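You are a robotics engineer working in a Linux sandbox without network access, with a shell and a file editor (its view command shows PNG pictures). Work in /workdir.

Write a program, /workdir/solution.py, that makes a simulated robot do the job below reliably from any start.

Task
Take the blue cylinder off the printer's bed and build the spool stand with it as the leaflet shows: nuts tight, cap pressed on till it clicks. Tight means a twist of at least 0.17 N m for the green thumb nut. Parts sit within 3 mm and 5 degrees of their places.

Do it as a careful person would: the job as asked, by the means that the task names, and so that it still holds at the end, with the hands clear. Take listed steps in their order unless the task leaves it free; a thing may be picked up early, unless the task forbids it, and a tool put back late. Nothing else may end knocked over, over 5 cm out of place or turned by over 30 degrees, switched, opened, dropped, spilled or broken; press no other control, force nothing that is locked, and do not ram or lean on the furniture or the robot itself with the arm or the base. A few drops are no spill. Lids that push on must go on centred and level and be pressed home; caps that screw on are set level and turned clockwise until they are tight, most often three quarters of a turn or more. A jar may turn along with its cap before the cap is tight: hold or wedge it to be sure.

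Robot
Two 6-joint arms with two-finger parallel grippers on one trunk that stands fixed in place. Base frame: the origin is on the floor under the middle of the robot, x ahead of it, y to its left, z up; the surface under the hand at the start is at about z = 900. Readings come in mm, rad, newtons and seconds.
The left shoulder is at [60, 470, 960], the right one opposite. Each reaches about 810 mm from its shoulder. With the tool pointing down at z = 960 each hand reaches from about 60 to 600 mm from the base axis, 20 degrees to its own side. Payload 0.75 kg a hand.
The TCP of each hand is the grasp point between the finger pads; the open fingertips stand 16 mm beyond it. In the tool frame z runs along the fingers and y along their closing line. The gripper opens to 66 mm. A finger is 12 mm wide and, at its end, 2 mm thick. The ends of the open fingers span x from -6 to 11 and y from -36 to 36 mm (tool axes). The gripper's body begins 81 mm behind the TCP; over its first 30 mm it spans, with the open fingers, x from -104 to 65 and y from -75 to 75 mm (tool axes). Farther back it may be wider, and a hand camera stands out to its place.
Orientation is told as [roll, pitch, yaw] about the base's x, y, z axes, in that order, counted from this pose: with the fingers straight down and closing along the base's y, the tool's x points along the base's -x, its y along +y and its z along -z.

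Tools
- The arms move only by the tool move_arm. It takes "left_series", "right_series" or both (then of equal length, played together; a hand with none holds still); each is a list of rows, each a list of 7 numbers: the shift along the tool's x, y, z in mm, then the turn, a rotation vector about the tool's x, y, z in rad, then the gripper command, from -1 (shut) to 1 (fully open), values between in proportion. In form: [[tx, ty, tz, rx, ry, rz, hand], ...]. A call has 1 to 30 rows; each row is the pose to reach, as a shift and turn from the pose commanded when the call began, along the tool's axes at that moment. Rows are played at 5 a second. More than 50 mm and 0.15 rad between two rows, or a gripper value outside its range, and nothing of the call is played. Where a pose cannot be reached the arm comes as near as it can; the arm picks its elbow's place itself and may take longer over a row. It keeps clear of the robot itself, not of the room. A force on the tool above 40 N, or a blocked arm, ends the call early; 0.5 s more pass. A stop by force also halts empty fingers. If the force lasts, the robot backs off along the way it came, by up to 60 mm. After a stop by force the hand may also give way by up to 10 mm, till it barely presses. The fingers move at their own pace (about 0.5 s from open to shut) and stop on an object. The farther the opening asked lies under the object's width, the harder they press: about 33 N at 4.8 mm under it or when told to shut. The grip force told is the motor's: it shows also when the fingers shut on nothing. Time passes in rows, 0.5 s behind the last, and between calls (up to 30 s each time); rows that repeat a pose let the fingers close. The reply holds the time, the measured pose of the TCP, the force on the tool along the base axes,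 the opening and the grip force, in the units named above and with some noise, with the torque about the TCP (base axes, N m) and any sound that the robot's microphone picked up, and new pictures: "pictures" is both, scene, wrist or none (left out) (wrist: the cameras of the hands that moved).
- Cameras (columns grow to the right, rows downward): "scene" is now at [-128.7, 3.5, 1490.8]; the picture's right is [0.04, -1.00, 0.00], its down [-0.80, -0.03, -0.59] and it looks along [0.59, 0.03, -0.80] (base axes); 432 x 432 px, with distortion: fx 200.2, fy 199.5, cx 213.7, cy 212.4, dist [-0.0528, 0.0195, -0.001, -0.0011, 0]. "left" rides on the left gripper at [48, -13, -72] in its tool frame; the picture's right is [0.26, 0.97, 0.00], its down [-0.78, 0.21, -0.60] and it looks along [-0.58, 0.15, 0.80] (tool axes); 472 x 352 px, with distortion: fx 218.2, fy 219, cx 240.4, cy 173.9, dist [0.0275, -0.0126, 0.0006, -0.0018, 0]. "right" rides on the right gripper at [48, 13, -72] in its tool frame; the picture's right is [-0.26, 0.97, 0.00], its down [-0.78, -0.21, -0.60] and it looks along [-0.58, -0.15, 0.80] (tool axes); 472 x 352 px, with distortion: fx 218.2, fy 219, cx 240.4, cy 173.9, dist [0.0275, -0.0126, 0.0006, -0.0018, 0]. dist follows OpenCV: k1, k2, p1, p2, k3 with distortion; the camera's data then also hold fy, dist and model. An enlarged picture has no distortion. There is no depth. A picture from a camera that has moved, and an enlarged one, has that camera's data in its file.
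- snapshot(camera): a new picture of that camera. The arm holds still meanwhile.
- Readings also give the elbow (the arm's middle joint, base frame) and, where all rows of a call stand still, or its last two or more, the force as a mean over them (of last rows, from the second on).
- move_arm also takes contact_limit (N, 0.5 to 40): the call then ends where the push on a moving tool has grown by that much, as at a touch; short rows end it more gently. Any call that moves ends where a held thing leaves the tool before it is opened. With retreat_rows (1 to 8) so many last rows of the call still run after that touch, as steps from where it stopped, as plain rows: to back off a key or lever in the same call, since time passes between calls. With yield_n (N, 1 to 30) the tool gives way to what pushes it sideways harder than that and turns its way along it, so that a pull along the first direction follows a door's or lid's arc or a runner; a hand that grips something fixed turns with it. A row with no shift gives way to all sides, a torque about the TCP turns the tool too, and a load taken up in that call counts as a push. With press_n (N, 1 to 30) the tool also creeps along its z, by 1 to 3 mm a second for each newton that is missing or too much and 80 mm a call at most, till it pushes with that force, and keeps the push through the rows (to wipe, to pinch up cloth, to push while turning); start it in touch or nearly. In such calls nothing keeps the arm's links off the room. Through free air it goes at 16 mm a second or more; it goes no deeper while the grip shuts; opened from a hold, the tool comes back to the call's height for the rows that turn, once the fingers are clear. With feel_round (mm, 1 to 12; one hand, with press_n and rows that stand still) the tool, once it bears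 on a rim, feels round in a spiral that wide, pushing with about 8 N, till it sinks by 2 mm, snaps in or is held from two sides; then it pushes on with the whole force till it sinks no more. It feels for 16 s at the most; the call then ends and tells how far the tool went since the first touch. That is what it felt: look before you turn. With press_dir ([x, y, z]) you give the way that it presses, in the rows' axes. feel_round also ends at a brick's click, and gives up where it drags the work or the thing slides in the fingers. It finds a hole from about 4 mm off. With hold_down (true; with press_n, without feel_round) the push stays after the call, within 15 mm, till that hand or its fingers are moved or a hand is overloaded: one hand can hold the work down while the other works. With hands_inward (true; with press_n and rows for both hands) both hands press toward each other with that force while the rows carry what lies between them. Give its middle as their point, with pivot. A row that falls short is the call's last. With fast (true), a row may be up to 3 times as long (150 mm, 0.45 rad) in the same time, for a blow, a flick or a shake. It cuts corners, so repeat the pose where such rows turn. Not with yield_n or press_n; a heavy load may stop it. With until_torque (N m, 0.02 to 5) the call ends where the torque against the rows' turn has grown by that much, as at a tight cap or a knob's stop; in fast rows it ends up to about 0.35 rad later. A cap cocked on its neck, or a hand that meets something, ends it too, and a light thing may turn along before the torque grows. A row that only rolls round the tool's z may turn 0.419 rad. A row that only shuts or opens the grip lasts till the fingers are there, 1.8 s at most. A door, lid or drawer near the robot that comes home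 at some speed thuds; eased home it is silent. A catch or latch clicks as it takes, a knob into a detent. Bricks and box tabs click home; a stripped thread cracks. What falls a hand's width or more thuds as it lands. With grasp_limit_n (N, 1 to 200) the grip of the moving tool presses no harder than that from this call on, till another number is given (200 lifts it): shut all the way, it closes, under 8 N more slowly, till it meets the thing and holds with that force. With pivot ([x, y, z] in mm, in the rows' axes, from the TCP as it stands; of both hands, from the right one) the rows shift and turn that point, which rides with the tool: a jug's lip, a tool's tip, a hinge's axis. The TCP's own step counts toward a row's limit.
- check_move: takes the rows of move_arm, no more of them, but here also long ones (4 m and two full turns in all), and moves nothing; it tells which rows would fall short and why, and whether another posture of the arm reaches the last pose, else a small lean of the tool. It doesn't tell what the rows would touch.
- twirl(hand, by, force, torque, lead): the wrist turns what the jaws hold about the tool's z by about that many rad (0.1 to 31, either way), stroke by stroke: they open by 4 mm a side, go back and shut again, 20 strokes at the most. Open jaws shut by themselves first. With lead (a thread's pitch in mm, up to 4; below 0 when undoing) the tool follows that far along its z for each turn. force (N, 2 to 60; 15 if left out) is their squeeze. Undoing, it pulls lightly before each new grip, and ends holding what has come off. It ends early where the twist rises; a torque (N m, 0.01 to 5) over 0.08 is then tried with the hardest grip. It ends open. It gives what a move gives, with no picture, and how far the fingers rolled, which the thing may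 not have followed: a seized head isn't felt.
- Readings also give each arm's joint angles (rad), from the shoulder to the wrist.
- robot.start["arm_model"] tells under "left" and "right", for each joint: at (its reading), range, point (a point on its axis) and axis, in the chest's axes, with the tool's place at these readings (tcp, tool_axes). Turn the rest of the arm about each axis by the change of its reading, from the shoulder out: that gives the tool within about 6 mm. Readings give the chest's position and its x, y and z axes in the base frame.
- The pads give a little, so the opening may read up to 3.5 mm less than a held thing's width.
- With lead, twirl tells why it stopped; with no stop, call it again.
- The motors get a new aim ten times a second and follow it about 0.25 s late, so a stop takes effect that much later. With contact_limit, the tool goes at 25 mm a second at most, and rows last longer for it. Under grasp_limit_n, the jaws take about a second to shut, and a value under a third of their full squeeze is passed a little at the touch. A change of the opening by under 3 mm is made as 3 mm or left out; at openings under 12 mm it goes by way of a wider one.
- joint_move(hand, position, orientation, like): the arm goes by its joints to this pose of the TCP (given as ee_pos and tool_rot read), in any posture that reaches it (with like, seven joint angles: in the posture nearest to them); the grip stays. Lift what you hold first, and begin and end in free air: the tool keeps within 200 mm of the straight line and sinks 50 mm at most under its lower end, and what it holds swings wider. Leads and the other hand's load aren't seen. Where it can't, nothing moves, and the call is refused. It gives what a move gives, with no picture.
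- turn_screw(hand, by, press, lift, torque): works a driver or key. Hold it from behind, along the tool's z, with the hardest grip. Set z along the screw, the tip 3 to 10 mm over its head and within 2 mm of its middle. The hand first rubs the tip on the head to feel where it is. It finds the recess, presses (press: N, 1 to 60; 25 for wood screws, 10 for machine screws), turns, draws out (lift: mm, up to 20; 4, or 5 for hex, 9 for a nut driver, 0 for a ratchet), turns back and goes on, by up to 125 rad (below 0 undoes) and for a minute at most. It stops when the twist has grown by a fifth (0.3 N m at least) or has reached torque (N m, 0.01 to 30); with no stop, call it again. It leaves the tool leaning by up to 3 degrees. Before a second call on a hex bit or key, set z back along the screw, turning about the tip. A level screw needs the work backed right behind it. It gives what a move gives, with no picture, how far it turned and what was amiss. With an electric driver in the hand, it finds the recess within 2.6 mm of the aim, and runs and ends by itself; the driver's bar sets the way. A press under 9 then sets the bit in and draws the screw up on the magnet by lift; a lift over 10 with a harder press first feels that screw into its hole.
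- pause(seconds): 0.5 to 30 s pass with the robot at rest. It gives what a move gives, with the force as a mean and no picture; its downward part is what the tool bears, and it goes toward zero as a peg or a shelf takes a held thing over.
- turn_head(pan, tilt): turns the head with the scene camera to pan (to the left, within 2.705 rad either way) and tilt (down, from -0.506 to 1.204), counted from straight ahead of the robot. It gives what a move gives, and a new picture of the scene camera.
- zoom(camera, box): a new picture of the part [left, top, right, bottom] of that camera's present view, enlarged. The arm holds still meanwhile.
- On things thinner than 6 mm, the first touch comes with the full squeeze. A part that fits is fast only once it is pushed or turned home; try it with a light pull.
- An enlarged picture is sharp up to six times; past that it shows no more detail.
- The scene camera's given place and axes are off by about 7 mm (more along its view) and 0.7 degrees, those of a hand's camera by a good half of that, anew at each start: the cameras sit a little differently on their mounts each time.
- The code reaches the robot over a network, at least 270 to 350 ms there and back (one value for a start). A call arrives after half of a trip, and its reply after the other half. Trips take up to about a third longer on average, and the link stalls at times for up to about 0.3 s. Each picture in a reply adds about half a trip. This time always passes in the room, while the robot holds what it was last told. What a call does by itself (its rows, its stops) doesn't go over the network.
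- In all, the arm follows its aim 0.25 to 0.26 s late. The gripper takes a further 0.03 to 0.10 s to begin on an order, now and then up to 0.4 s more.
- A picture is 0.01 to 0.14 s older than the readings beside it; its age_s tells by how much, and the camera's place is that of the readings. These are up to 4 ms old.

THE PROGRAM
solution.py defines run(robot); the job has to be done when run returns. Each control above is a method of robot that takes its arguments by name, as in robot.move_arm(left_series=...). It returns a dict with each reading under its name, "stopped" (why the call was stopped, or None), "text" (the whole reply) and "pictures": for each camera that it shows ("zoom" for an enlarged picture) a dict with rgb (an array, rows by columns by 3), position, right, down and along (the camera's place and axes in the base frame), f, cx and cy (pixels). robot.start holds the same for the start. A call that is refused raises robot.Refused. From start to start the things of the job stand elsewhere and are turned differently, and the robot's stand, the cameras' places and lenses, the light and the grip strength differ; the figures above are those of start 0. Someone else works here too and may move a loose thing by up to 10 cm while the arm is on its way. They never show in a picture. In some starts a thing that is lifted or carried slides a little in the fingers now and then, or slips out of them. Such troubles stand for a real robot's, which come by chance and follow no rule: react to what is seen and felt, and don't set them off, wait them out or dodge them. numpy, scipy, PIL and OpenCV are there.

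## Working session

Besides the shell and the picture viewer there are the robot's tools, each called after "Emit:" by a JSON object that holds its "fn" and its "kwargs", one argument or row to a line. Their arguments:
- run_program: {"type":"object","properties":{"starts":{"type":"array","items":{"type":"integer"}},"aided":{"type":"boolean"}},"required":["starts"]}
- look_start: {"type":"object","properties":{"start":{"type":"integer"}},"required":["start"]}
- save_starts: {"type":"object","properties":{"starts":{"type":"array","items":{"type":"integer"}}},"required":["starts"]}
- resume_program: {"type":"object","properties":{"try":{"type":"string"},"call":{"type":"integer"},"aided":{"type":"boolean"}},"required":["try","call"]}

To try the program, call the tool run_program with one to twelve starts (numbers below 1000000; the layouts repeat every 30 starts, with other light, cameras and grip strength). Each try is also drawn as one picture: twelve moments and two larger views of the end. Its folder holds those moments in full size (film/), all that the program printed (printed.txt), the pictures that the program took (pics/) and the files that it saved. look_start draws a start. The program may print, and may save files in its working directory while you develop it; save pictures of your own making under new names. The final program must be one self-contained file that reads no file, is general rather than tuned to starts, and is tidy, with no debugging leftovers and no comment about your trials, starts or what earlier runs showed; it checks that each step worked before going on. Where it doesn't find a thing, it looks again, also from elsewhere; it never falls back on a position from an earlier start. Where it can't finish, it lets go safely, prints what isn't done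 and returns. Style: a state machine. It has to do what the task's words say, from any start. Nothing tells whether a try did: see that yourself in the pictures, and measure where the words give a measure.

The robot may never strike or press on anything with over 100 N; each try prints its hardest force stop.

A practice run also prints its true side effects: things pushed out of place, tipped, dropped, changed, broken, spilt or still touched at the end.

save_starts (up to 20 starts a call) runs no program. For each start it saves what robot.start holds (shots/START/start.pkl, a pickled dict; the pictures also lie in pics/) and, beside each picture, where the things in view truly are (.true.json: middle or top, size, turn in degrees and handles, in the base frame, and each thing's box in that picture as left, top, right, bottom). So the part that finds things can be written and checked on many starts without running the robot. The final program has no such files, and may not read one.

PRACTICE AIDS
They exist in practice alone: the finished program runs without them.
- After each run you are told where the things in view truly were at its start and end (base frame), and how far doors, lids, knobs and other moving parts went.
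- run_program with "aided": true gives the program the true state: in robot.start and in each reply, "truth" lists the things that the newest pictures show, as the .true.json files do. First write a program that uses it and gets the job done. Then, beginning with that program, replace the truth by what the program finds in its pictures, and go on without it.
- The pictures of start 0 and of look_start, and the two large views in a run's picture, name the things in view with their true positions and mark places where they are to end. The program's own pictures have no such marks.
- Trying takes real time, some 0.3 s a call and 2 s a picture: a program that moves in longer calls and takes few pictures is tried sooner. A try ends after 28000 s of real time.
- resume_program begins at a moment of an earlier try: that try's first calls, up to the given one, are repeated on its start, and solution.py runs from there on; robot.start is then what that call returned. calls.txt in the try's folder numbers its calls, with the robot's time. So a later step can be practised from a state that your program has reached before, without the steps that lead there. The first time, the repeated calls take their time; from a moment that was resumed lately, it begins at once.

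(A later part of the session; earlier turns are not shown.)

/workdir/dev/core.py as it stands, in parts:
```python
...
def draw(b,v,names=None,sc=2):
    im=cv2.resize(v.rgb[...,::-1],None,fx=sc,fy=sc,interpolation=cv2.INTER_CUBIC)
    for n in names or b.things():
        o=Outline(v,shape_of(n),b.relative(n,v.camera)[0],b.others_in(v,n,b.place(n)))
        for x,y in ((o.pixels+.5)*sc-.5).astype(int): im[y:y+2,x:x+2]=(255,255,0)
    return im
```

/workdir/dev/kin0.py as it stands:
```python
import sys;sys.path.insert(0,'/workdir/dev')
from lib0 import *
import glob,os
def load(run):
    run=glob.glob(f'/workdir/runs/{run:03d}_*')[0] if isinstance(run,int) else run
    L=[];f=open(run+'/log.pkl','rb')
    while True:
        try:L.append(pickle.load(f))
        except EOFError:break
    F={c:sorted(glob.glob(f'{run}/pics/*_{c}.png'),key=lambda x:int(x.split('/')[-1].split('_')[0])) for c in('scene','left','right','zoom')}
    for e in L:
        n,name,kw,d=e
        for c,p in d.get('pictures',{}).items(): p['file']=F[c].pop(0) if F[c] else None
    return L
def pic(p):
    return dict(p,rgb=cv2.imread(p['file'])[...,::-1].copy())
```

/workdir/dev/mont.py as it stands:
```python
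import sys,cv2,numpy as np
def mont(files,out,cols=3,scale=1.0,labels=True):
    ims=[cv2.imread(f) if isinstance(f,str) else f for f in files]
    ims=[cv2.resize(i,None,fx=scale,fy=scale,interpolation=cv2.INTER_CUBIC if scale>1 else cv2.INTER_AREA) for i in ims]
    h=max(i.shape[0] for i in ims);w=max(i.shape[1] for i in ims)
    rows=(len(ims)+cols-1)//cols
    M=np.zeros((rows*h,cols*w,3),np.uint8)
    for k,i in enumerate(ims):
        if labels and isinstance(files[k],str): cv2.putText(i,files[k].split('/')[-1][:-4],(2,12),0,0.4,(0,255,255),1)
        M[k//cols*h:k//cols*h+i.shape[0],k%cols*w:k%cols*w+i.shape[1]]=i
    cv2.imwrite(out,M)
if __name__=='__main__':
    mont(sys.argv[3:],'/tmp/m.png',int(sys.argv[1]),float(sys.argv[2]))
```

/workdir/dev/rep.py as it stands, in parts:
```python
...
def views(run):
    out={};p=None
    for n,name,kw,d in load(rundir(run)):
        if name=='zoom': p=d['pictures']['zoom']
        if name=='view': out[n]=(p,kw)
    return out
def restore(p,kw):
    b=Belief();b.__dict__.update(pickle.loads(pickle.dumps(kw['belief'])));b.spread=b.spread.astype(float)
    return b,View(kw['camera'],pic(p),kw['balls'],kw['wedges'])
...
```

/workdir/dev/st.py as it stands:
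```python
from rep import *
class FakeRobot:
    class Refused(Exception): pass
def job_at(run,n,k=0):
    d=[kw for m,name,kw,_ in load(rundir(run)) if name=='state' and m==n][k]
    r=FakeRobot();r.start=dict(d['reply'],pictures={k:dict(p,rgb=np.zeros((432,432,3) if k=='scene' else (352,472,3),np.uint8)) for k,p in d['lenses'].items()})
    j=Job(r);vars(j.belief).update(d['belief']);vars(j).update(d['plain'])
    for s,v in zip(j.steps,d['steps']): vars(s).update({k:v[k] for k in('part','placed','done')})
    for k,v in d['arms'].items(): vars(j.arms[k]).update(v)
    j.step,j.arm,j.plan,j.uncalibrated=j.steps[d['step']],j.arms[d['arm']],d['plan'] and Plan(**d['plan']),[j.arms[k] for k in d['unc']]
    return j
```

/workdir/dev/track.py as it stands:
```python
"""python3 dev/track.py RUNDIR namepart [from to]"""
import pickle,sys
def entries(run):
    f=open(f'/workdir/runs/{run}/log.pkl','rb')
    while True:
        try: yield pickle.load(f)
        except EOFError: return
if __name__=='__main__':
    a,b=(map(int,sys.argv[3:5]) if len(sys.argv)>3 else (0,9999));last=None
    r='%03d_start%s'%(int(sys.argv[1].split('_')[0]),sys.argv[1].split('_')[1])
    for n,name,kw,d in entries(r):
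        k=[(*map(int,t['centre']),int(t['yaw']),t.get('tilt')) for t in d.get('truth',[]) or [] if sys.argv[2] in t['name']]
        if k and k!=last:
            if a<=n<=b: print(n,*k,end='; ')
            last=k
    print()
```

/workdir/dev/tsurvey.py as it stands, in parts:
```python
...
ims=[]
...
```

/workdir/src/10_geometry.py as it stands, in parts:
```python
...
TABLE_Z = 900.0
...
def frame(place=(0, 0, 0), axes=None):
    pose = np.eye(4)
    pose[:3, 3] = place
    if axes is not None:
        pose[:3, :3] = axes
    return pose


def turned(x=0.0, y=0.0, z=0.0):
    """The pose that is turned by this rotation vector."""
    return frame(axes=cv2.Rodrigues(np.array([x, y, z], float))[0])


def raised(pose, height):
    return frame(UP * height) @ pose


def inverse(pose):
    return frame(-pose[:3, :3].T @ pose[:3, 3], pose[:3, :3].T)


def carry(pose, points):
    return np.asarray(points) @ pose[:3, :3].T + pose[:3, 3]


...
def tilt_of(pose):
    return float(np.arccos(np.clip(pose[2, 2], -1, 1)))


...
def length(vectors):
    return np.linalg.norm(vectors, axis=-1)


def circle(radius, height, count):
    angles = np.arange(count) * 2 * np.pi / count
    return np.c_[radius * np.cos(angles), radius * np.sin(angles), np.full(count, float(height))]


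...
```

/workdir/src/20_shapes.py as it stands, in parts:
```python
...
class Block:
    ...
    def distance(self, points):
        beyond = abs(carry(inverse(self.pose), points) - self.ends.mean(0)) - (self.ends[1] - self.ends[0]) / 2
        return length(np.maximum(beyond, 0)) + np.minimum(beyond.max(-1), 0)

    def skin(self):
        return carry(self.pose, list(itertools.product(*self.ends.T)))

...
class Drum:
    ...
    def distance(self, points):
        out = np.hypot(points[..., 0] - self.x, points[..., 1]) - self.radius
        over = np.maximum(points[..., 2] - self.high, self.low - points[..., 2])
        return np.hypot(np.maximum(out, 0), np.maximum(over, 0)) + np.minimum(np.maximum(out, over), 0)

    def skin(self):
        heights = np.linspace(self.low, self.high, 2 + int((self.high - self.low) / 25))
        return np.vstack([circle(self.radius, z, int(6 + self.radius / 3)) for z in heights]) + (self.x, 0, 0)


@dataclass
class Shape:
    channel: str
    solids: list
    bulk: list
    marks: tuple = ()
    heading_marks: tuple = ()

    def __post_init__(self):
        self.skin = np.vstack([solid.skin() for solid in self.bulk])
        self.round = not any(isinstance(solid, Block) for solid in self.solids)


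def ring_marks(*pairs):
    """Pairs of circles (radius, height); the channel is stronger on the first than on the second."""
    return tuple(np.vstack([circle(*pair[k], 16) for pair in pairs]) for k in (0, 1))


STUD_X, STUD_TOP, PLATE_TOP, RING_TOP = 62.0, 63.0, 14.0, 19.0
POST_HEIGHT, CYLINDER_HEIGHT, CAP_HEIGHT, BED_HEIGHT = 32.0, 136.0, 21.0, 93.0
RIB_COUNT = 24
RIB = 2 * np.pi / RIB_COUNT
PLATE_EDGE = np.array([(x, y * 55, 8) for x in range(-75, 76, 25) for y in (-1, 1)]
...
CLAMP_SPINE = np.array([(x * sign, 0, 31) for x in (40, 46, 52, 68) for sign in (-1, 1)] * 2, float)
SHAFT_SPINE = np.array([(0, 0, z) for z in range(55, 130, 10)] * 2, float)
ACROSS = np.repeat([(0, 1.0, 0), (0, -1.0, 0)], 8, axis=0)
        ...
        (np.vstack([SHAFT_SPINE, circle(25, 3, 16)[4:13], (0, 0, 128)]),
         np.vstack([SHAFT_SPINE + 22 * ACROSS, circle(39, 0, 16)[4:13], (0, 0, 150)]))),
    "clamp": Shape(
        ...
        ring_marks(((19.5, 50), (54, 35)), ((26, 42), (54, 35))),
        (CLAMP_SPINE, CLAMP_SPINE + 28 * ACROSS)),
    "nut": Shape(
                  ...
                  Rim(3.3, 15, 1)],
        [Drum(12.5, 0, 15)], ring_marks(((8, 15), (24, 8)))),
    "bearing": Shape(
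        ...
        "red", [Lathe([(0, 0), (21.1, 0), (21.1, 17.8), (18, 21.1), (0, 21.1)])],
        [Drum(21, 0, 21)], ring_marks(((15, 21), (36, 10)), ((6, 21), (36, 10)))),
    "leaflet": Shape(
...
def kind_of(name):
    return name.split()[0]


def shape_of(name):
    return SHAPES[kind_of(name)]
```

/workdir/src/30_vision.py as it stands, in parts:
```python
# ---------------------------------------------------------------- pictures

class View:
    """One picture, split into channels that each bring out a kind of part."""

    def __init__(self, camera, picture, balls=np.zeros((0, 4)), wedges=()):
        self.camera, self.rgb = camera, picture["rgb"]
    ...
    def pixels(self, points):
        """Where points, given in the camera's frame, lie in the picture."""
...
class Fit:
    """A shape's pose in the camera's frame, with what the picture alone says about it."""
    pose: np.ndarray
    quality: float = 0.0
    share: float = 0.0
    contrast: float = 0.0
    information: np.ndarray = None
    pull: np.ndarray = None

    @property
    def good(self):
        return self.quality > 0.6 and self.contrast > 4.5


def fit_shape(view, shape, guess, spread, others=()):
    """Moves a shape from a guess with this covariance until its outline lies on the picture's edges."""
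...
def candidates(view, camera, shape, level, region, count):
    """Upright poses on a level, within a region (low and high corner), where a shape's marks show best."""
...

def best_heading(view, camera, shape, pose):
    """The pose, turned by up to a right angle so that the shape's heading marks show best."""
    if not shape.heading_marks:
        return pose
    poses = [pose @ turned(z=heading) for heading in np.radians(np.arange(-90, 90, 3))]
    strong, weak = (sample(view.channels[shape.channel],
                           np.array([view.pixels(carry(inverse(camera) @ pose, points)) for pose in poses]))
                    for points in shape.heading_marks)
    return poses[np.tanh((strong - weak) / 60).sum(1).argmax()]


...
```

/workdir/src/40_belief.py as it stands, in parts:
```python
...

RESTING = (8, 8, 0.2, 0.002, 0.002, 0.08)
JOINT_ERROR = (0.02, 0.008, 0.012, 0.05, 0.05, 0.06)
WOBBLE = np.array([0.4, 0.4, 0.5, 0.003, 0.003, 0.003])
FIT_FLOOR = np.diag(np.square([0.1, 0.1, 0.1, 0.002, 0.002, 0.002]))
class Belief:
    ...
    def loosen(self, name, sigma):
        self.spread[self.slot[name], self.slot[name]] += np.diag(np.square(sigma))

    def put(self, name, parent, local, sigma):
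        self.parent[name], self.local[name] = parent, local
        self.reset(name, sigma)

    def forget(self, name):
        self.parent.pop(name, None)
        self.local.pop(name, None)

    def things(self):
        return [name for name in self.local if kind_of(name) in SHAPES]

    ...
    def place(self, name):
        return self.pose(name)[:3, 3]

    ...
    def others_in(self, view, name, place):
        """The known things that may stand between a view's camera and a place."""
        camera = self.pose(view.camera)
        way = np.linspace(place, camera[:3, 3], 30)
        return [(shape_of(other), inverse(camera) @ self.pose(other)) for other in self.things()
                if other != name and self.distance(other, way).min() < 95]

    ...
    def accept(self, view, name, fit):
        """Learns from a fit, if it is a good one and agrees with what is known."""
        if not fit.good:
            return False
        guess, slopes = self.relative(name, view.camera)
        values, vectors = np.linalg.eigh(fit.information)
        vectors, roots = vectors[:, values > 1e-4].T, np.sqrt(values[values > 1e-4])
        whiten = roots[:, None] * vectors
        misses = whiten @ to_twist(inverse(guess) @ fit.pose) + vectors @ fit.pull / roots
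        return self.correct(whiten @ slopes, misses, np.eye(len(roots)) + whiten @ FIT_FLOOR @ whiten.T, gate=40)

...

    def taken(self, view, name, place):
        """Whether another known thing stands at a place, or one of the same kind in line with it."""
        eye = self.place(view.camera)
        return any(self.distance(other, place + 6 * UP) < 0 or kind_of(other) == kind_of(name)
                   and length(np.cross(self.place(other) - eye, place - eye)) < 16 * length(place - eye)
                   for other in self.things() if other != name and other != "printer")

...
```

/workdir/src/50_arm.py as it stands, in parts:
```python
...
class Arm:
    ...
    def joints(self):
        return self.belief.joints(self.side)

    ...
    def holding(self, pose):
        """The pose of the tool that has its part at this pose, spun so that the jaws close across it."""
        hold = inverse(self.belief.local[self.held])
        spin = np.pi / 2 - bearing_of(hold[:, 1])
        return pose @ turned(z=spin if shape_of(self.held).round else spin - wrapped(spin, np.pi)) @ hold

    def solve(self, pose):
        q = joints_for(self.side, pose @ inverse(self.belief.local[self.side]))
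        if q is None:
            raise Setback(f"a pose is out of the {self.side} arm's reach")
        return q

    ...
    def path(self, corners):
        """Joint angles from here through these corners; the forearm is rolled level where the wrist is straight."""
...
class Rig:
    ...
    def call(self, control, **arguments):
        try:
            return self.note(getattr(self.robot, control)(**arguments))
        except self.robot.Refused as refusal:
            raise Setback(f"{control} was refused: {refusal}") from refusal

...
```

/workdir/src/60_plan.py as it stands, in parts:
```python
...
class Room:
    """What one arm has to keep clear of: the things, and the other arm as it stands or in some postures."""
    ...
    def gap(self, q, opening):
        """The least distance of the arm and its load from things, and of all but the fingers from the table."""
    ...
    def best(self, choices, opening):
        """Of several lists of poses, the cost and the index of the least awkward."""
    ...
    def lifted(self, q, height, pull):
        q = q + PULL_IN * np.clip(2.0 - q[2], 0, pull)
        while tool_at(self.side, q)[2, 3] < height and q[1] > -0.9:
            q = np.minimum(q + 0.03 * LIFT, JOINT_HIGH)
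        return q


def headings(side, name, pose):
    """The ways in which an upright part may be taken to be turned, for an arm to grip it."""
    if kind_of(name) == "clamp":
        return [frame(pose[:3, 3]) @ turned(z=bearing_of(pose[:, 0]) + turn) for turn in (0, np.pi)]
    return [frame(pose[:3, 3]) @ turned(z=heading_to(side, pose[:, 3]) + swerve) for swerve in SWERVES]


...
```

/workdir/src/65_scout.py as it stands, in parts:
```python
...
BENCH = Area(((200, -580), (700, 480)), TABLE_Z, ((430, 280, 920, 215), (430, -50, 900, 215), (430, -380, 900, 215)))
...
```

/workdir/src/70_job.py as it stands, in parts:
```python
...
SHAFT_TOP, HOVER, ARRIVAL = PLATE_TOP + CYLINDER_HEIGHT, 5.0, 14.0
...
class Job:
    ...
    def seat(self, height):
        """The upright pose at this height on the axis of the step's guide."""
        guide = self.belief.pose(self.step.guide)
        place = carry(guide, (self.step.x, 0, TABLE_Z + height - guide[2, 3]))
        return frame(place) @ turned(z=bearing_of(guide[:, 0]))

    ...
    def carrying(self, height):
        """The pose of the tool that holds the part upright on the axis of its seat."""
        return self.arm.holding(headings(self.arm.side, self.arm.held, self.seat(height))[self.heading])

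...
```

```bash
cd /workdir && awk '/STATE take platter/{f=1} f' runs/020_start15/trace.txt | cut -c1-190 | head -22; cat > /tmp/t15.py <<'E'
import sys;sys.path.insert(0,'/workdir/dev')
from st import *
j=job_at('20_15',315,0);arm=j.arm;b=j.belief;step=j.step
print({n:b.place(n).round() for n in b.things()})
room = Room(j.rig, arm.side, ignore=[arm.held])
ends = [arm.holding(pose) for pose in headings(arm.side, arm.held, j.seat(step.lands))]
c, j.heading = room.best([(end, raised(end, step.top + ARRIVAL - step.lands)) for end in ends], arm.opening + 8)
end=arm.solve(j.carrying(step.top+ARRIVAL));print(c,j.heading,arm.joints.round(2),end.round(2))
r=Room(j.rig,arm.side,load=arm.held)
print(r.gap(arm.joints,50),r.gap(end,50))
for h in (1060,1120,1190):
  for pull in (0,.5,1.2):
    p=arm.path([r.lifted(arm.joints,h,pull),r.lifted(end,h,pull),end]);print(h,pull,[int(r.gap(q,50)) for q in p])
E
cat dev/core.py; cd dev; python3 /tmp/t15.py
```

```text
 306  719.1 STATE take platter on the shaft left platter cost4.7 lean0.85 h41 hd20 sw0.00 real1633
 308  727.9   go l [424.8 125.  983.5] miss[-1.7  0.2 -1.7] dq[-2  2  3 -2  4  1] F[-9 12 -1] Tz0.17 o66.0
 309  727.9   see l platter ok q0.80 s0.88 c15 e[ 0.1  1.2 -0. ] tilt0/0
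 310  730.4   go l [447.3 149.6 955.1] miss[0.1 0.1 0.5] dq[ 0 -2  1  0 -1  7] F[  9 -14   0] Tz0.16 o66.0
 311  730.4   see l platter ok q0.78 s0.82 c18 e[ 0.5  0.5 -0. ] tilt0/0
 312  732.4   go l [458.6 161.3 940.6] miss[ 0.1 -0.5 -0.5] dq[ 0  5 -6  0  4  1] F[ 2 -3  4] Tz0.16 o66.0
 313  733.8   grip l 0 -> 47.9 32.8
 314  735.8   go l [459.4 161.  974.3] miss[ 0.1 -1.   0.1] dq[-1  5 -9 -2  5  5] F[ 0  0 -5] Tz-0.2 o47.9
 315  735.8   see l platter ok q0.81 s0.65 c11 e[0.7 0.7 0.5] tilt0/0
 315  735.8 STATE bring platter on the shaft  real1658
 315  735.8 SETBACK the left arm finds no clear way
 315  735.8 STATE recover platter on the shaft  real1660
 315  735.8 STATE choose platter on the shaft  real1660
 315  735.8 STATE bring platter on the shaft  real1660
 315  735.8 SETBACK the left arm finds no clear way
 315  735.8 STATE recover platter on the shaft  real1661
 315  735.8 STATE choose platter on the shaft  real1661
 315  735.8 STATE bring platter on the shaft  real1661
 315  735.8 SETBACK the left arm finds no clear way
 315  735.8 STATE recover platter on the shaft  real1663
 315  735.8 STATE choose platter on the shaft  real1663
 315  735.8 STATE bring platter on the shaft  real1663
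import glob,pickle,json,sys,time
for _f in sorted(glob.glob('/workdir/src/*.py')): exec(compile(open(_f).read(),_f,'exec'))
from kin0 import load,pic
from mont import mont
np.set_printoptions(precision=1,suppress=True,linewidth=200)
TN={'base':'spool stand base','cylinder':'blue cylinder','clamp':'cone clamp','bearing':'platter bearing','platter':'spool platter','nut':'green thumb nut','cap':'end cap','leaflet':'spool stand leaflet','printer':'open glue pot'}
def given(p): return frame(p['position'],Rotation.from_matrix(np.array([p['right'],p['down'],p['along']]).T).as_matrix())
def draw(b,v,names=None,sc=2):
    im=cv2.resize(v.rgb[...,::-1],None,fx=sc,fy=sc,interpolation=cv2.INTER_CUBIC)
    for n in names or b.things():
        o=Outline(v,shape_of(n),b.relative(n,v.camera)[0],b.others_in(v,n,b.place(n)))
        for x,y in ((o.pixels+.5)*sc-.5).astype(int): im[y:y+2,x:x+2]=(255,255,0)
    return im
{'leaflet': array([330., 309., 900.]), 'printer': array([ 685., -340.,  900.]), 'base': array([428., -41., 900.]), 'platter': array([462., 163., 936.]), 'clamp': array([428., -41., 914.]), 'bearing': array([428., -41., 964.]), 'cap': array([301.,  70., 900.]), 'nut a': array([ 431., -103.,  946.]), 'nut b': array([426.,  21., 946.]), 'cylinder': array([429., -41., 914.])}
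1.9929605538041073 0 [-0.9  0.6  1.1  0.8  1.6 -1.9] [-0.9  0.4  1.1  0.   0.8 -0. ]
36.0 24.911399303981142
1060 0 [36, 18, 0, 7, 20, 33, 36, 36, 36, 36, 36, 36, 21, 5, -6, -6, -3, 8, 24, 24]
1060 0.5 [36, 25, 8, -7, -3, -3, -6, -3, -3, -3, -1, -3, 1, 0, 16, 32, 36, 36, 36, 36, 36, 36, 35, 25, 14, 17, 19, 23, 24]
1060 1.2 [36, 24, 7, -7, -4, -3, -6, -1, -3, -3, 1, 11, 7, 3, 2, 1, 0, 1, 2, 4, 11, 20, 31, 36, 36, 36, 36, 36, 36, 36, 36, 30, 15, 16, 18, 23, 24]
1120 0 [36, 13, -2, -2, -3, -3, -3, 0, 14, 30, 36, 36, 36, 36, 36, 23, 6, 3, 11, 24, 36, 24]
1120 0.5 [36, 23, 4, -3, -3, -4, -3, -3, 10, 25, 17, 11, 6, 3, 0, 4, 10, 22, 36, 36, 36, 36, 36, 36, 36, 36, 36, 33, 31, 28, 28, 24]
1120 1.2 [36, 23, 4, -7, -3, -5, -3, -3, 0, 14, 27, 36, 36, 36, 36, 36, 36, 36, 36, 36, 36, 36, 36, 36, 36, 36, 36, 36, 36, 36, 36, 36, 36, 36, 36, 36, 36, 36, 36, 36, 34, 31, 24]
1190 0 [36, 17, -2, -3, -1, 6, 33, 36, 36, 36, 34, 30, 30, 36, 36, 36, 36, 36, 36, 36, 36, 36, 36, 36, 36, 36, 36, 24]
1190 0.5 [36, 23, 3, -3, -2, -3, -3, 9, 27, 36, 36, 36, 36, 36, 36, 36, 36, 36, 36, 36, 36, 36, 36, 36, 36, 36, 36, 36, 36, 36, 36, 36, 36, 36, 36, 36, 36, 36, 24]
1190 1.2 [36, 26, 7, -2, -3, -3, -1, 0, 16, 33, 36, 36, 36, 36, 36, 36, 36, 36, 36, 36, 36, 36, 36, 36, 36, 36, 36, 36, 36, 36, 36, 36, 36, 36, 36, 36, 36, 36, 36, 36, 36, 36, 36, 36, 36, 36, 36, 36, 36, 36, 36, 36, 36, 36, 36, 36, 24]
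```

```bash
cd /workdir && awk '/STATE take cyl/{f=1} f' runs/020_start11/trace.txt | cut -c1-190 | head -24; python3 dev/track.py 20_11 cylinder 30 70 | cut -c1-600; for s in 2 4 5 6 8 9 10 13 14 15 16; do echo -n "$s: "; grep -m1 "STATE take cyl" runs/020_start$s/trace.txt | cut -c45-100 | tr '\n' ' ';  python3 dev/track.py 20_$s cylinder 25 70 | cut -c1-170; done
```

```text
  31   73.0 STATE take cylinder in the ring right cylinder cost0.7 lean1.70 h106 hd0 sw0.00 real106
  32   78.0   go r [ 643.  -327.6 1082.6] miss[1.3 0.5 3.3] dq[ -2  -3 -10 -10  13   6] F[5 2 1] Tz-0.02 o50.0
  33   78.0   see r cylinder ok q0.90 s0.49 c31 e[-3.5 -4.8 -0.1] tilt0/0
  34   81.6   go r [ 738.2 -301.7 1095.4] miss[-0.8  0.8 -0.6] dq[ 2 -1  4  5 -5 -6] F[-14  -4   0] Tz0.01 o50.0
  35   81.6   see r cylinder ok q0.91 s0.51 c21 e[-0.8 -4.2 -0.1] tilt0/0
  36   83.5   go r [ 762.3 -295.8 1098.4] miss[-0.8  0.4 -0.1] dq[ 1 -3  4  1  3 -3] F[-16  -3  -1] Tz0.02 o50.0
  37   85.0   grip r 0 -> 29.5 23.4
  38   86.7   go r [ 762.6 -297.1 1104.7] miss[ 1.1 -0.1 -3.4] dq[ 0  6 -3  1  4  0] F[ 0 -1 -8] Tz0.01 o29.5
  39   90.6   go r [ 598.7 -337.  1091.9] miss[ 0.6 -0.2 -1. ] dq[ 0  3 -1  3 -3  0] F[12  2 -2] Tz-0.05 o29.2
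  40   90.6   see r cylinder NO q0.49 s0.40 c31 e[-23.2  -7.2  -7.9] tilt0/48
  40   90.6   see r cylinder NO q0.50 s0.39 c28 e[-23.2  -7.2  -7.9] tilt0/48
  40   90.6 STATE bring cylinder in the ring  real135
  41   95.3   go r [ 415.6   65.8 1090.9] miss[ 1.1 -1.1 -0.1] dq[-2 -3  1  5  8 -4] F[-4 -8 -2] Tz0.0 o25.9
  41   95.3 STATE fit cylinder in the ring  real142
  43   95.3   see r cylinder NO q0.27 s0.36 c16 e[-14.3 -17.4  -3.2] tilt0/53
  43   95.3   see s cylinder NO q0.22 s0.44 c57 e[-14.3 -17.4  -3.2] tilt0/53
  43   95.3   see r cylinder NO q0.45 s0.37 c12 e[-14.3 -17.4  -3.2] tilt0/53
  43   95.3   see s cylinder NO q0.12 s0.33 c6 e[-14.3 -17.4  -3.2] tilt0/53
  43   95.3 SETBACK the part in the hand cannot be made out
  43   95.3 STATE recover cylinder in the ring  real147
  43   95.3 STATE choose cylinder in the ring  real147
  43   95.3 STATE bring cylinder in the ring  real147
  44   98.1   go r [ 415.6   65.8 1090.9] miss[-0.1  0.8 -0.5] dq[ 0  3 -2 -3 -1  4] F[-3 -9  0] Tz-0.07 o25.9
  44   98.1 STATE fit cylinder in the ring  real150
37 (766, -293, 1062, -101, 0); 38 (767, -293, 1065, -101, 0); 39 (625, -328, 1062, -96, 48); 41 (432, 85, 1055, -61, 53); 42 (432, 85, 1056, -61, 53); 43 (432, 85, 1057, -61, 53); 44 (431, 87, 1054, -61, 53); 46 (431, 87, 1053, -61, 53); 47 (431, 86, 1053, -61, 53); 50 (432, 85, 1054, -61, 53); 52 (431, 85, 1054, -61, 53); 53 (432, 86, 1054, -61, 53); 56 (432, 86, 1055, -61, 53); 60 (248, -638, 1085, -163, 12); 
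2: right cylinder cost0.0 lean1.60 h106 hd0 sw0.00 real101 35 (737, -421, 1062, -103, 0); 36 (738, -421, 1067, -103, 0); 37 (568, -433, 1072, -103, 0); 39 (412, -86, 1056, -57, 5); 40 (412, -85, 1056, -57, 5); 42 (414, -80, 1038,
4: right cylinder cost0.2 lean1.70 h106 hd0 sw0.00 real120 37 (727, -237, 1062, -142, 0); 38 (727, -237, 1066, -142, 0); 39 (568, -293, 1051, -142, 0); 41 (409, 82, 1057, -112, 1); 43 (409, 83, 1057, -112, 1); 44 (407, 86, 1037, 
5: right cylinder cost0.8 lean1.70 h106 hd0 sw0.00 real124 36 (766, -282, 1062, -26, 0); 37 (766, -282, 1067, -26, 0); 38 (604, -327, 1054, -26, 0); 40 (412, -20, 1053, 11, 1); 43 (410, -15, 1038, 11, 0); 44 (411, -16, 1041, 11, 
6: right cylinder cost0.0 lean1.60 h92 hd0 sw0.00 real105 37 (721, -393, 1062, -48, 0); 38 (722, -393, 1064, -48, 0); 39 (552, -414, 1070, -48, 0); 41 (399, -124, 1052, -9, 1); 44 (397, -123, 1039, -8, 0); 45 (397, -124, 993, -9
8: right cylinder cost0.0 lean1.60 h106 hd0 sw0.00 real119 36 (697, -283, 1062, -37, 0); 37 (697, -283, 1065, -37, 1); 38 (534, -330, 1066, -37, 0); 40 (445, 69, 1059, 1, 1); 43 (444, 69, 1038, 1, 0); 44 (445, 69, 991, 2, 0); 47 
9: right cylinder cost0.0 lean1.70 h106 hd0 sw0.00 real120 36 (696, -358, 1062, 158, 0); 37 (697, -358, 1065, 158, 0); 38 (530, -388, 1054, 158, 0); 40 (393, 12, 1058, -157, 0); 42 (393, 13, 1058, -157, 0); 43 (394, 12, 1041, -15
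10: right cylinder cost1.5 lean1.70 h106 hd1 sw0.00 real117 36 (773, -298, 1062, 114, 0); 37 (774, -298, 1066, 114, 0); 38 (605, -312, 1055, 114, 2); 39 (605, -313, 1055, 114, 2); 40 (440, 20, 1055, 154, 2); 42 (440, 21, 1055, 154
13: right cylinder cost0.1 lean1.60 h92 hd0 sw0.00 real111 38 (736, -276, 1062, -90, 1); 39 (735, -276, 1068, -90, 0); 40 (573, -324, 1069, -90, 1); 42 (406, 42, 1058, -50, 1); 45 (404, 45, 1039, -50, 1); 46 (407, 44, 994, -50, 1
14: right cylinder cost0.0 lean1.70 h106 hd0 sw0.00 real120 36 (751, -327, 1062, 5, 0); 37 (752, -327, 1066, 5, 0); 38 (586, -359, 1054, 5, 0); 40 (399, -38, 1053, 45, 1); 43 (399, -39, 1039, 45, 0); 44 (399, -39, 992, 45, 0); 47 
15: right cylinder cost7.1 lean1.70 h92 hd1 sw0.00 real117 37 (793, -304, 1066, 167, 1); 38 (625, -316, 1063, 166, 5); 40 (429, -39, 1054, -149, 1); 43 (427, -43, 1039, -148, 0); 44 (427, -42, 993, -149, 0); 47 (427, -41, 982, -1
16: right cylinder cost0.0 lean1.60 h106 hd0 sw0.00 real118 36 (745, -481, 1062, -106, 0); 37 (745, -481, 1063, -106, 1); 38 (576, -479, 1070, -106, 0); 40 (371, -138, 1052, -58, 1); 43 (369, -138, 1039, -58, 1); 44 (369, -140, 99
```

```bash
cd /workdir && cat > dev/events.py <<'E'
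"""lists jumps of things that lie on the table (co-worker) : python3 dev/events.py 020"""
import sys,glob,os,numpy as np
from track import entries
for r in sorted(sum((glob.glob(f'/workdir/runs/{a}_start*') for a in sys.argv[1:]),[])):
    r=os.path.basename(r);first={};out=[];state=None;held=set()
    for n,name,kw,d in entries(r):
        if name=='state': state=kw['state'];step=kw['steps'][kw['step']]['kind']
        for t in d.get('truth',[]) or []:
            c=np.array(t['centre']);k=t['name']
            if k=='support scrap' or k=='memory stick': continue
            L=first.setdefault(k,[])
            if n==0 or not L: L.append(c);continue
            dd=min(np.linalg.norm((c-p)[:2]) for p in L)
            if abs(c[2]-L[0][2])<4 and dd>8 and not (k=='blue cylinder' and state!='take'):
                L.append(c);out.append(f'{n}:{k}({state} {step}) {dd:.0f}mm t{t.get("tilt")}')
    print(r,*out)
E
cd dev; python3 events.py 018 019 020 | cut -c1-250
```

```text
018_start0
018_start12 166:spool stand base(tighten nut) 8mm t0
018_start21
018_start3
019_start0
019_start1 37:blue cylinder(take cylinder) 169mm t3 56:cone clamp(take clamp) 75mm t0
019_start12
019_start21
019_start3
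019_start7 37:blue cylinder(take cylinder) 169mm t1
020_start10
020_start11 39:blue cylinder(take cylinder) 146mm t48
020_start13 186:green thumb nut(take nut) 65mm t0
020_start14 303:spool platter(take platter) 65mm t0
020_start15 38:blue cylinder(take cylinder) 167mm t5 318:spool platter(set_aside platter) 383mm t0
020_start16 54:cone clamp(take clamp) 68mm t46
020_start2 56:cone clamp(take clamp) 83mm t46
020_start4
020_start5
020_start6 62:cone clamp(bring clamp) 104mm t0
020_start8
020_start9
```

```bash
cd /workdir
cp -r src /tmp/src_020; cat dev/zooms.py; awk '/STATE take clamp/{f=1} f' runs/020_start2/trace.txt | cut -c1-150 | head -24; cd dev; python3 zooms.py 20_2 55 56 57 58 61 62
```

```text
import sys,cv2,numpy as np
sys.path.insert(0,'/workdir/dev')
from kin0 import load
import os
run='/workdir/runs/%03d_start%s'%(int(sys.argv[1].split('_')[0]),sys.argv[1].split('_')[1])
L=load(run);ims=[]
for c in map(int,sys.argv[2:]):
    e=[e for e in L if e[0]==c and e[1]=='zoom'][0]
    im=cv2.imread(e[3]['pictures']['zoom']['file']);sc=float(os.environ.get('SC',1))
    im=cv2.resize(im,(int(640*sc),int(640*sc*im.shape[0]/im.shape[1])),interpolation=cv2.INTER_AREA)
    cv2.putText(im,str(c),(5,20),0,.7,(0,255,255),2);ims.append(im)
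h=max(i.shape[0] for i in ims);ims=[np.pad(i,((0,h-i.shape[0]),(0,0),(0,0))) for i in ims]
cols=int(os.environ.get('COLS',2))
while len(ims)%cols: ims.append(ims[0]*0)
cv2.imwrite('/tmp/m.png',np.vstack([np.hstack(ims[i:i+cols]) for i in range(0,len(ims),cols)]))
  54  104.4 STATE take clamp on the studs right clamp cost6.6 lean0.65 h28 hd1 sw0.00 real178
  56  114.7   go r [ 498.2 -459.7  979.8] miss[ 1.2  0.1 -2. ] dq[  0   0   5   0 -11  -5] F[-10   3  -2] Tz-0.1 o39.6
  57  114.7   see r clamp NO q0.05 s0.45 c4 e[43.1 72.3  2. ] tilt0/47
  57  114.7   see r clamp NO q0.01 s0.45 c2 e[43.1 72.3  2. ] tilt0/47
  59  114.7 SETBACK the part is no longer where it was
  59  114.7 STATE recover clamp on the studs  real197
  60  118.7   grip r 49.6 -> 49.7 0.0
  61  120.5   go r [ 515.7 -485.1 1016. ] miss[ 0.3  0.4 -1. ] dq[-1 -3  9  4 -8 -3] F[-19   5  -6] Tz-0.09 o49.7
  63  130.5   go r [ 264.5 -660.5 1116.7] miss[ 1.  -0.3 -0.1] dq[ 0  2 -2  2 -1  0] F[ 4 -5  4] Tz0.06 o49.7
  64  131.5 STATE choose clamp on the studs  real215
  64  131.5 STATE search clamp on the studs  real215
  80  152.6   go l [ 291.5  116.2 1075.5] miss[-2.2  1.1  1.2] dq[-4 -6  2  3  6 -3] F[0 0 0] Tz0.04 o66.0
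  82  156.9   go l [ 446.5  102.1 1075.5] miss[-1.1  3.3  5.3] dq[  1 -16   8   5  -1  -2] F[-8  6 -5] Tz-0.01 o66.0
  84  163.1   go l [ -74.1  176.9 1092.5] miss[-1.4 -0.8 -0.5] dq[-3  3 -1  0 -4 -2] F[-3 -7  2] Tz-0.03 o66.0
  86  170.4   go r [ 281.9 -209.  1075.5] miss[2.9 0.1 1.9] dq[ -5   5 -10  -2   3  -2] F[2 1 2] Tz0.01 o49.7
  88  174.2   go r [ 438.6 -192.7 1075.5] miss[-4.1 -1.4  1.4] dq[  2 -15  14   2   0  -5] F[-9 -5 -5] Tz-0.03 o49.7
  90  180.8   go r [ 264.5 -660.5 1116.7] miss[-0.6 -0.8 -0.5] dq[ 0 -1  3 -4 -4 -3] F[2 0 0] Tz0.02 o49.7
  92  187.0   go l [ 275.2  260.8 1095.5] miss[1.2 0.2 0.5] dq[ 6  5 -6 -5  5 11] F[ 2 -4  2] Tz0.0 o66.0
  94  190.0   go l [ 331.3  305.8 1095.5] miss[ 0.5  1.2 -0.5] dq[4 0 1 1 1 7] F[-6  4 -5] Tz0.03 o66.0
  96  196.7   go l [ -74.1  176.9 1092.5] miss[ 0.7  1.2 -0.1] dq[ 1 -5  6  0 -2 -3] F[ 3  2 -6] Tz-0.04 o66.0
  98  203.1   go r [ 262.5 -344.5 1075.5] miss[1.5 0.5 0.3] dq[-5  9 -7  4  3 -1] F[4 1 4] Tz-0.02 o49.7
 100  207.4   go r [ 426.5 -328.5 1075.5] miss[-3.3  1.   0.7] dq[ 10 -10   7 -10   1  15] F[-7 -2 -6] Tz0.01 o49.7
 102  213.4   go r [ 264.5 -660.5 1116.7] miss[ 1.   0.6 -0.5] dq[ 2  4 -2  3  3 -2] F[-1  1 -4] Tz0.04 o49.7
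 104  220.8   go l [ 254.   399.  1095.5] miss[-0.1  0.4  0.7] dq[ 7  4 -5 -6  7  9] F[ 4 -3  6] Tz0.02 o66.0Traceback (most recent call last):
  File "/workdir/dev/zooms.py", line 8, in <module>
    e=[e for e in L if e[0]==c and e[1]=='zoom'][0]
      ~~~~~~~~~~~~~~~~~~~~~~~~~~~~~~~~~~~~~~~~~~^^^
IndexError: list index out of range
```

View /tmp/m.png

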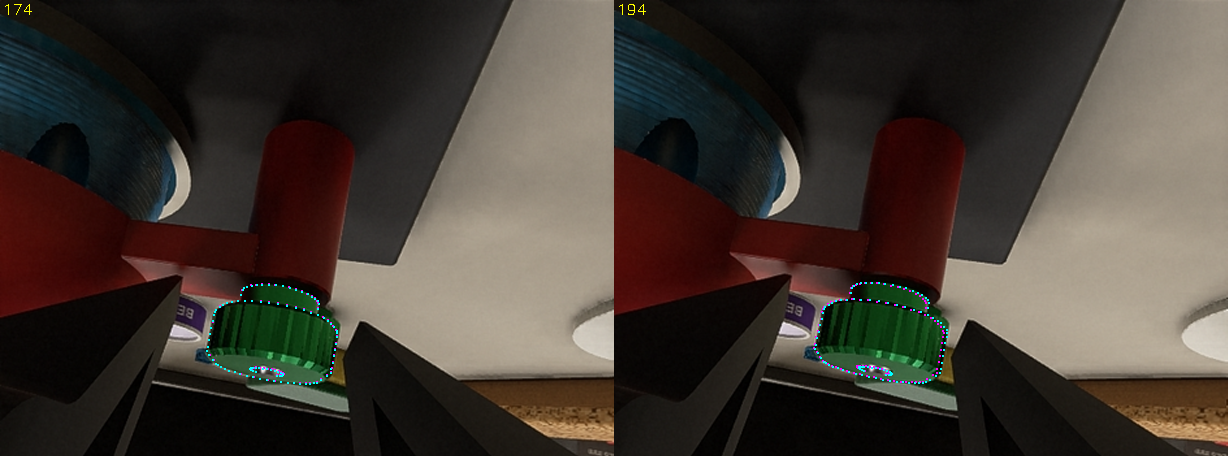

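```bash
cd /workdir/dev; python3 - <<'E'
from rep import *
for r in ('20_2','20_16'):
    V=views(r);print(r,[(n,V[n][1]['camera'][0]) for n in V if n>52])
E
SC=0.6 COLS=3 python3 zooms.py 20_2 58 59 67
```

```text
20_2 [(53, 's'), (54, 'r'), (57, 'r'), (58, 'r'), (59, 's'), (65, 's'), (66, 's'), (67, 's'), (68, 's'), (69, 's'), (70, 's'), (71, 's'), (72, 's'), (73, 's'), (74, 's'), (75, 's'), (76, 's'), (77, 's'), (78, 's'), (79, 's'), (81, 'l'), (83, 'l'), (87, 'r'), (89, 'r'), (93, 'l'), (95, 'l'), (99, 'r'), (101, 'r'), (105, 'l'), (107, 'l'), (111, 'r'), (113, 'r')]
20_16 [(55, 'r'), (56, 'r'), (57, 's'), (62, 's'), (63, 's'), (64, 's'), (65, 's'), (66, 's'), (67, 's'), (68, 's'), (69, 's'), (70, 's'), (71, 's'), (72, 's'), (73, 's'), (74, 's'), (75, 's'), (76, 's'), (78, 'l'), (80, 'l'), (84, 'r'), (86, 'r'), (90, 'l'), (92, 'l'), (96, 'r'), (98, 'r'), (102, 'l'), (104, 'l'), (108, 'r'), (110, 'r')]
```

View /tmp/m.png

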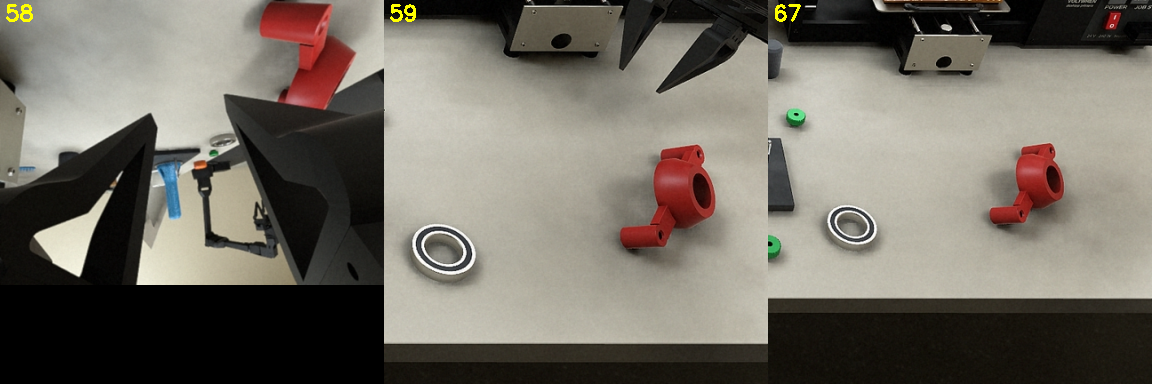

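```bash
cd /workdir && python3 - <<'E'
import re
def sub(path, old, new, count=1):
    s=open(path).read()
    assert old in s, (path, old[:60])
    open(path,'w').write(s.replace(old,new,count))

# ---- shapes
p='src/20_shapes.py'
sub(p,'''class Shape:
    channel: str
    solids: list
    bulk: list
    marks: tuple = ()
    heading_marks: tuple = ()

    def __post_init__(self):
        self.skin = np.vstack([solid.skin() for solid in self.bulk])
        self.round = not any(isinstance(solid, Block) for solid in self.solids)
''','''class Shape:
    """A kind of thing: how it looks, what room it takes, how it is spotted and at which tilts it can lie."""
    channel: str
    solids: list
    bulk: list
    marks: tuple = ()
    heading_marks: tuple = ()
    tilts: tuple = ()

    def __post_init__(self):
        self.skin = np.vstack([solid.skin() for solid in self.bulk])
        self.middle = self.skin.mean(0)
        self.round = not any(isinstance(solid, Block) for solid in self.solids)

    def lying(self, tilt):
        """The pose in which it rests tipped about its x axis, with its middle over the origin."""
        rims = [(0, -radius, height) for solid in self.solids if isinstance(solid, Lathe)
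                for radius, height in solid.profile]
        tipped = turned(x=tilt) @ frame(-self.middle)
        return raised(tipped, -carry(tipped, rims)[:, 2].min())
''')
sub(p,'''         np.vstack([SHAFT_SPINE + 22 * ACROSS, circle(39, 0, 16)[4:13], (0, 0, 150)]))),''',
'''         np.vstack([SHAFT_SPINE + 22 * ACROSS, circle(39, 0, 16)[4:13], (0, 0, 150)])), tilts=(0, 1.7)),''')
sub(p,'''        (CLAMP_SPINE, CLAMP_SPINE + 28 * ACROSS)),''','''        (CLAMP_SPINE, CLAMP_SPINE + 28 * ACROSS), tilts=(0, 0.81)),''')
sub(p,'''ring_marks(((8, 15), (24, 8)))),''','''ring_marks(((8, 15), (24, 8))), tilts=(0, 0.88, ON_SIDE, np.pi)),''')
sub(p,'''((6, 21), (36, 10)))),''','''((6, 21), (36, 10))), tilts=(0, ON_SIDE, np.pi)),''')
sub(p,'''RIB_COUNT = 24
''','''RIB_COUNT, ON_SIDE = 24, np.pi / 2
''')

# ---- vision
p='src/30_vision.py'
sub(p,'''def best_heading(view''','''def fallen_candidates(view, camera, shape, level, region):
    """For each way in which a shape can lie, the poses within a region that best cover a patch of its colour."""
    _, labels, sizes, middles = cv2.connectedComponentsWithStats(np.uint8(view.channels[shape.channel] > COLOURED))
    patches = [label for label in np.argsort(-sizes[:, 4])[:10] if label and sizes[label, 4] > 60]

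    def under(pixel, height):
        ray = camera[:3, :3] @ np.r_[(pixel - view.centre) / view.focal, 1]
        return (camera[:3, 3] + ray * (level + height - camera[2, 3]) / min(ray[2], -1e-3))[:2]

    for label, tilt in itertools.product(patches, shape.tilts):
        rest, patch, found = shape.lying(tilt), labels == label, []
        height = carry(rest, shape.middle)[2]
        place = under(middles[label], height)
        if (place < region[0]).any() or (place > region[1]).any():
            continue
        for heading in [0] if shape.round and tilt % np.pi == 0 else np.radians(np.arange(0, 360, 10)):
            pose = frame((*place, level)) @ turned(z=heading) @ rest
            pose[:2, 3] += place - under(np.argwhere(cover(view, shape, inverse(camera) @ pose).T).mean(0), height)
            mask = cover(view, shape, inverse(camera) @ pose)
            found.append(((mask & patch).sum() / (mask | patch).sum(), pose))
        yield from (pose for k, (score, pose) in enumerate(found)
                    if score >= max(0.45, found[k - 1][0], found[(k + 1) % len(found)][0]))


def cover(view, shape, pose):
    """The pixels that a shape covers at this pose in the camera's frame."""
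    mask = np.zeros(view.rgb.shape[:2], np.uint8)
    for solid in shape.bulk:
        corners = view.pixels(carry(pose, solid.skin())).clip(0, view.size - 1)
        cv2.fillConvexPoly(mask, cv2.convexHull(np.int32(corners.round())), 1)
    return mask > 0


def best_heading(view''')
sub(p,'''
    @property
    def good(self):
        return self.quality > 0.6 and self.contrast > 4.5
''','''
    def good(self, bar=0.6):
        return self.quality > bar and self.contrast > 4.5
''')
sub(p,'''# ---------------------------------------------------------------- pictures

''','''# ---------------------------------------------------------------- pictures

COLOURED = 24


''')

# ---- belief
p='src/40_belief.py'
sub(p,'''RESTING = (8, 8, 0.2, 0.002, 0.002, 0.08)
''','''RESTING = (8, 8, 0.2, 0.002, 0.002, 0.08)
ASTRAY = (8, 8, 3, 0.08, 0.08, 0.2)
''')
sub(p,'''        self.spread[self.slot[name], self.slot[name]] += np.diag(np.square(sigma))
''','''        """Adds doubt about a pose; that of a thing is given in level axes, however the thing lies."""
        axes = np.kron(np.eye(2), self.pose(name)[:3, :3]) if name in self.things() else np.eye(6)
        self.spread[self.slot[name], self.slot[name]] += axes.T @ np.diag(np.square(sigma)) @ axes
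''')
sub(p,'''        if not fit.good:
            return False
''','''        on_stud = kind_of(name) == "nut" and self.parent[name] == "base"
        if not fit.good(0.42 if on_stud else 0.6):
            return False
''')
s=open(p).read()
s=s[:s.index('    def taken(')]+'''    def taken(self, view, name, pose):
        """Whether another known thing fills the place of a pose, or one of the same kind is in line with it."""
        eye, middle = self.place(view.camera), carry(pose, shape_of(name).middle)
        sight = (middle - eye) / length(middle - eye)
        return any(self.distance(other, middle) < 0 or kind_of(other) == kind_of(name)
                   and length(np.cross(carry(self.pose(other), shape_of(name).middle) - eye, sight)) < 16
                   for other in self.things() if other != name and other != "printer")

    def discover(self, views, name, region, level=TABLE_Z, astray=False):
        """Whether a thing is found standing in a region or, if it has gone astray, lying there in any way."""
        self.forget(name)
        shape, sigma, found = shape_of(name), ASTRAY if astray else RESTING, []
        for view in views:
            camera = self.pose(view.camera)
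            poses = list(candidates(view, camera, shape, level, region, 4))
            for pose in poses + (list(fallen_candidates(view, camera, shape, level, region)) if astray else []):
                if not self.taken(view, name, pose):
                    self.put(name, None, pose, np.multiply(sigma, (0.3, 0.3, 1, 1, 1, 0.3 + 0.7 * astray)))
                    spread = self.spread[self.slot[name], self.slot[name]] + 100 * FIT_FLOOR
                    fit = fit_shape(view, shape, inverse(camera) @ pose, spread, self.others_in(view, name, pose[:3, 3]))
                    if fit.good() and fit.share > 0.4:
                        found.append((fit.quality ** 2 * (fit.share * min(fit.contrast, 15)) ** 0.6, view, pose, fit))
        for _, view, pose, fit in sorted(found, key=lambda entry: -entry[0]):
            self.put(name, None, pose, np.multiply(sigma, (4, 4, 1, 1, 1, 4)))
            if self.accept(view, name, fit):
                return True
        self.forget(name)
        return False


'''
open(p,'w').write(s)
E
cat > dev/tfall.py <<'E'
"""python3 tfall.py RUN name call... : astray discovery in logged views"""
from rep import *
from track import entries
V=views(sys.argv[1]);name=sys.argv[2].replace('_',' ');ims=[]
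import core
old=core.fit_shape
def spy(view,shape,guess,spread,others=()):
    f=old(view,shape,guess,spread,others);w=CAM@f.pose
    if f.quality>.45: print(f'     tilt {np.degrees(tilt_of(CAM@guess)):.0f}->{np.degrees(tilt_of(w)):.0f} q{f.quality:.2f} s{f.share:.2f} c{f.contrast:.0f}',carry(w,shape.middle).round())
    return f
if os.environ.get('V'): core.fit_shape=spy
for n in map(int,sys.argv[3:]):
    b,v=restore(*V[n]);t=time.time();CAM=b.pose(v.camera)
    ok=b.discover([v],name,BENCH.region,TABLE_Z,True)
    print(n,v.camera[0],ok,(carry(b.pose(name),shape_of(name).middle),round(np.degrees(tilt_of(b.pose(name))))) if ok else '',f'{time.time()-t:.1f}s')
    im=draw(b,v,[name] if ok else ['base'],1);cv2.putText(im,str(n),(2,14),0,.5,(0,255,255));ims.append(im)
mont(ims,'/tmp/m.png',min(len(ims),int(os.environ.get('COLS',3))))
E
sed -i 's/^import glob,pickle,json,sys,time/import glob,pickle,json,sys,time,os/' dev/core.py
cd dev; V=1 python3 tfall.py 20_2 clamp 58 59 65 66 67 99; V=1 python3 tfall.py 20_16 clamp 56 57 62 63 64; python3 track.py 20_2 clamp 50 70;python3 track.py 20_16 clamp 50 70; cat tsurvey.py
```

```text
58 r False  1.7s
     tilt 46->47 q0.85 s0.73 c36 [ 379. -453.  925.]
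59 s True (array([ 379.1, -453.9,  923.9]), 47) 1.0s
65 s False  2.5s
66 s False  1.3s
     tilt 46->47 q0.88 s0.73 c37 [ 379. -453.  925.]
67 s True (array([ 379.3, -453.9,  923.9]), 47) 1.0s
     tilt 46->48 q0.62 s0.31 c33 [ 375. -453.  929.]
99 r False  1.0s
     tilt 0->5 q0.85 s0.13 c21 [570. -36. 930.]
     tilt 0->2 q0.46 s0.20 c23 [570. -67. 933.]
     tilt 0->7 q0.51 s0.15 c21 [570. -79. 930.]
56 r False  0.8s
     tilt 46->47 q0.79 s0.81 c31 [ 411. -480.  926.]
57 s True (array([ 411.6, -480.4,  926.1]), 47) 1.2s
62 s False  3.2s
63 s False  2.0s
     tilt 46->47 q0.82 s0.81 c34 [ 412. -480.  926.]
64 s True (array([ 412.2, -480.7,  925.6]), 47) 1.2s
56 (392, -448, 925, -39, 46); 57 (388, -452, 923, -39, 47); 
54 (418, -476, 924, -82, 46); 55 (418, -476, 923, -82, 47); 
from core import *
ims=[]
for run in sorted(glob.glob('/workdir/runs/010_*')):
    s=int(run.split('start')[1]);tr=json.load(open(f'/workdir/shots/{s}/pics/000_scene.true.json'))['things']
    P=[pic(d['pictures']['zoom']) for n,name,kw,d in load(run) if name=='zoom'];V=[View('scene',p) for p in P]
    b=Belief();b.put('scene',None,given(P[0]),(5,5,8,.01,.01,.01));t0=time.time();out=[]
    for n in('leaflet','base','platter','clamp','bearing','cap','nut a','nut b','cylinder','printer'):
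        if n=='leaflet': ok=b.discover([V[0],V[4]],n,((220,150),(450,650)))
        elif n=='cylinder': ok=b.discover([V[3]],n,((620,-600),(920,-50)),993,(8,8,1,.01,.01,.08))
        elif n=='printer': ok=b.discover([V[3]],n,((600,-600),(850,-50)))
        else: ok=b.discover(V[:3],n,((230,-580),(680,480)))
        e=[b.place(n)[:2]-t['centre'][:2] for t in tr if t['name']==TN[kind_of(n)]] if ok else []
        out.append(f"{n[:4]}{min(e,key=length).round().astype(int) if e else ok}")
    print(s,round(time.time()-t0),*out)
    if s in(0,17): ims+=[draw(b,V[k],sc=1.5) for k in(0,3)]
mont(ims,'/tmp/m.png',4,0.7)
```

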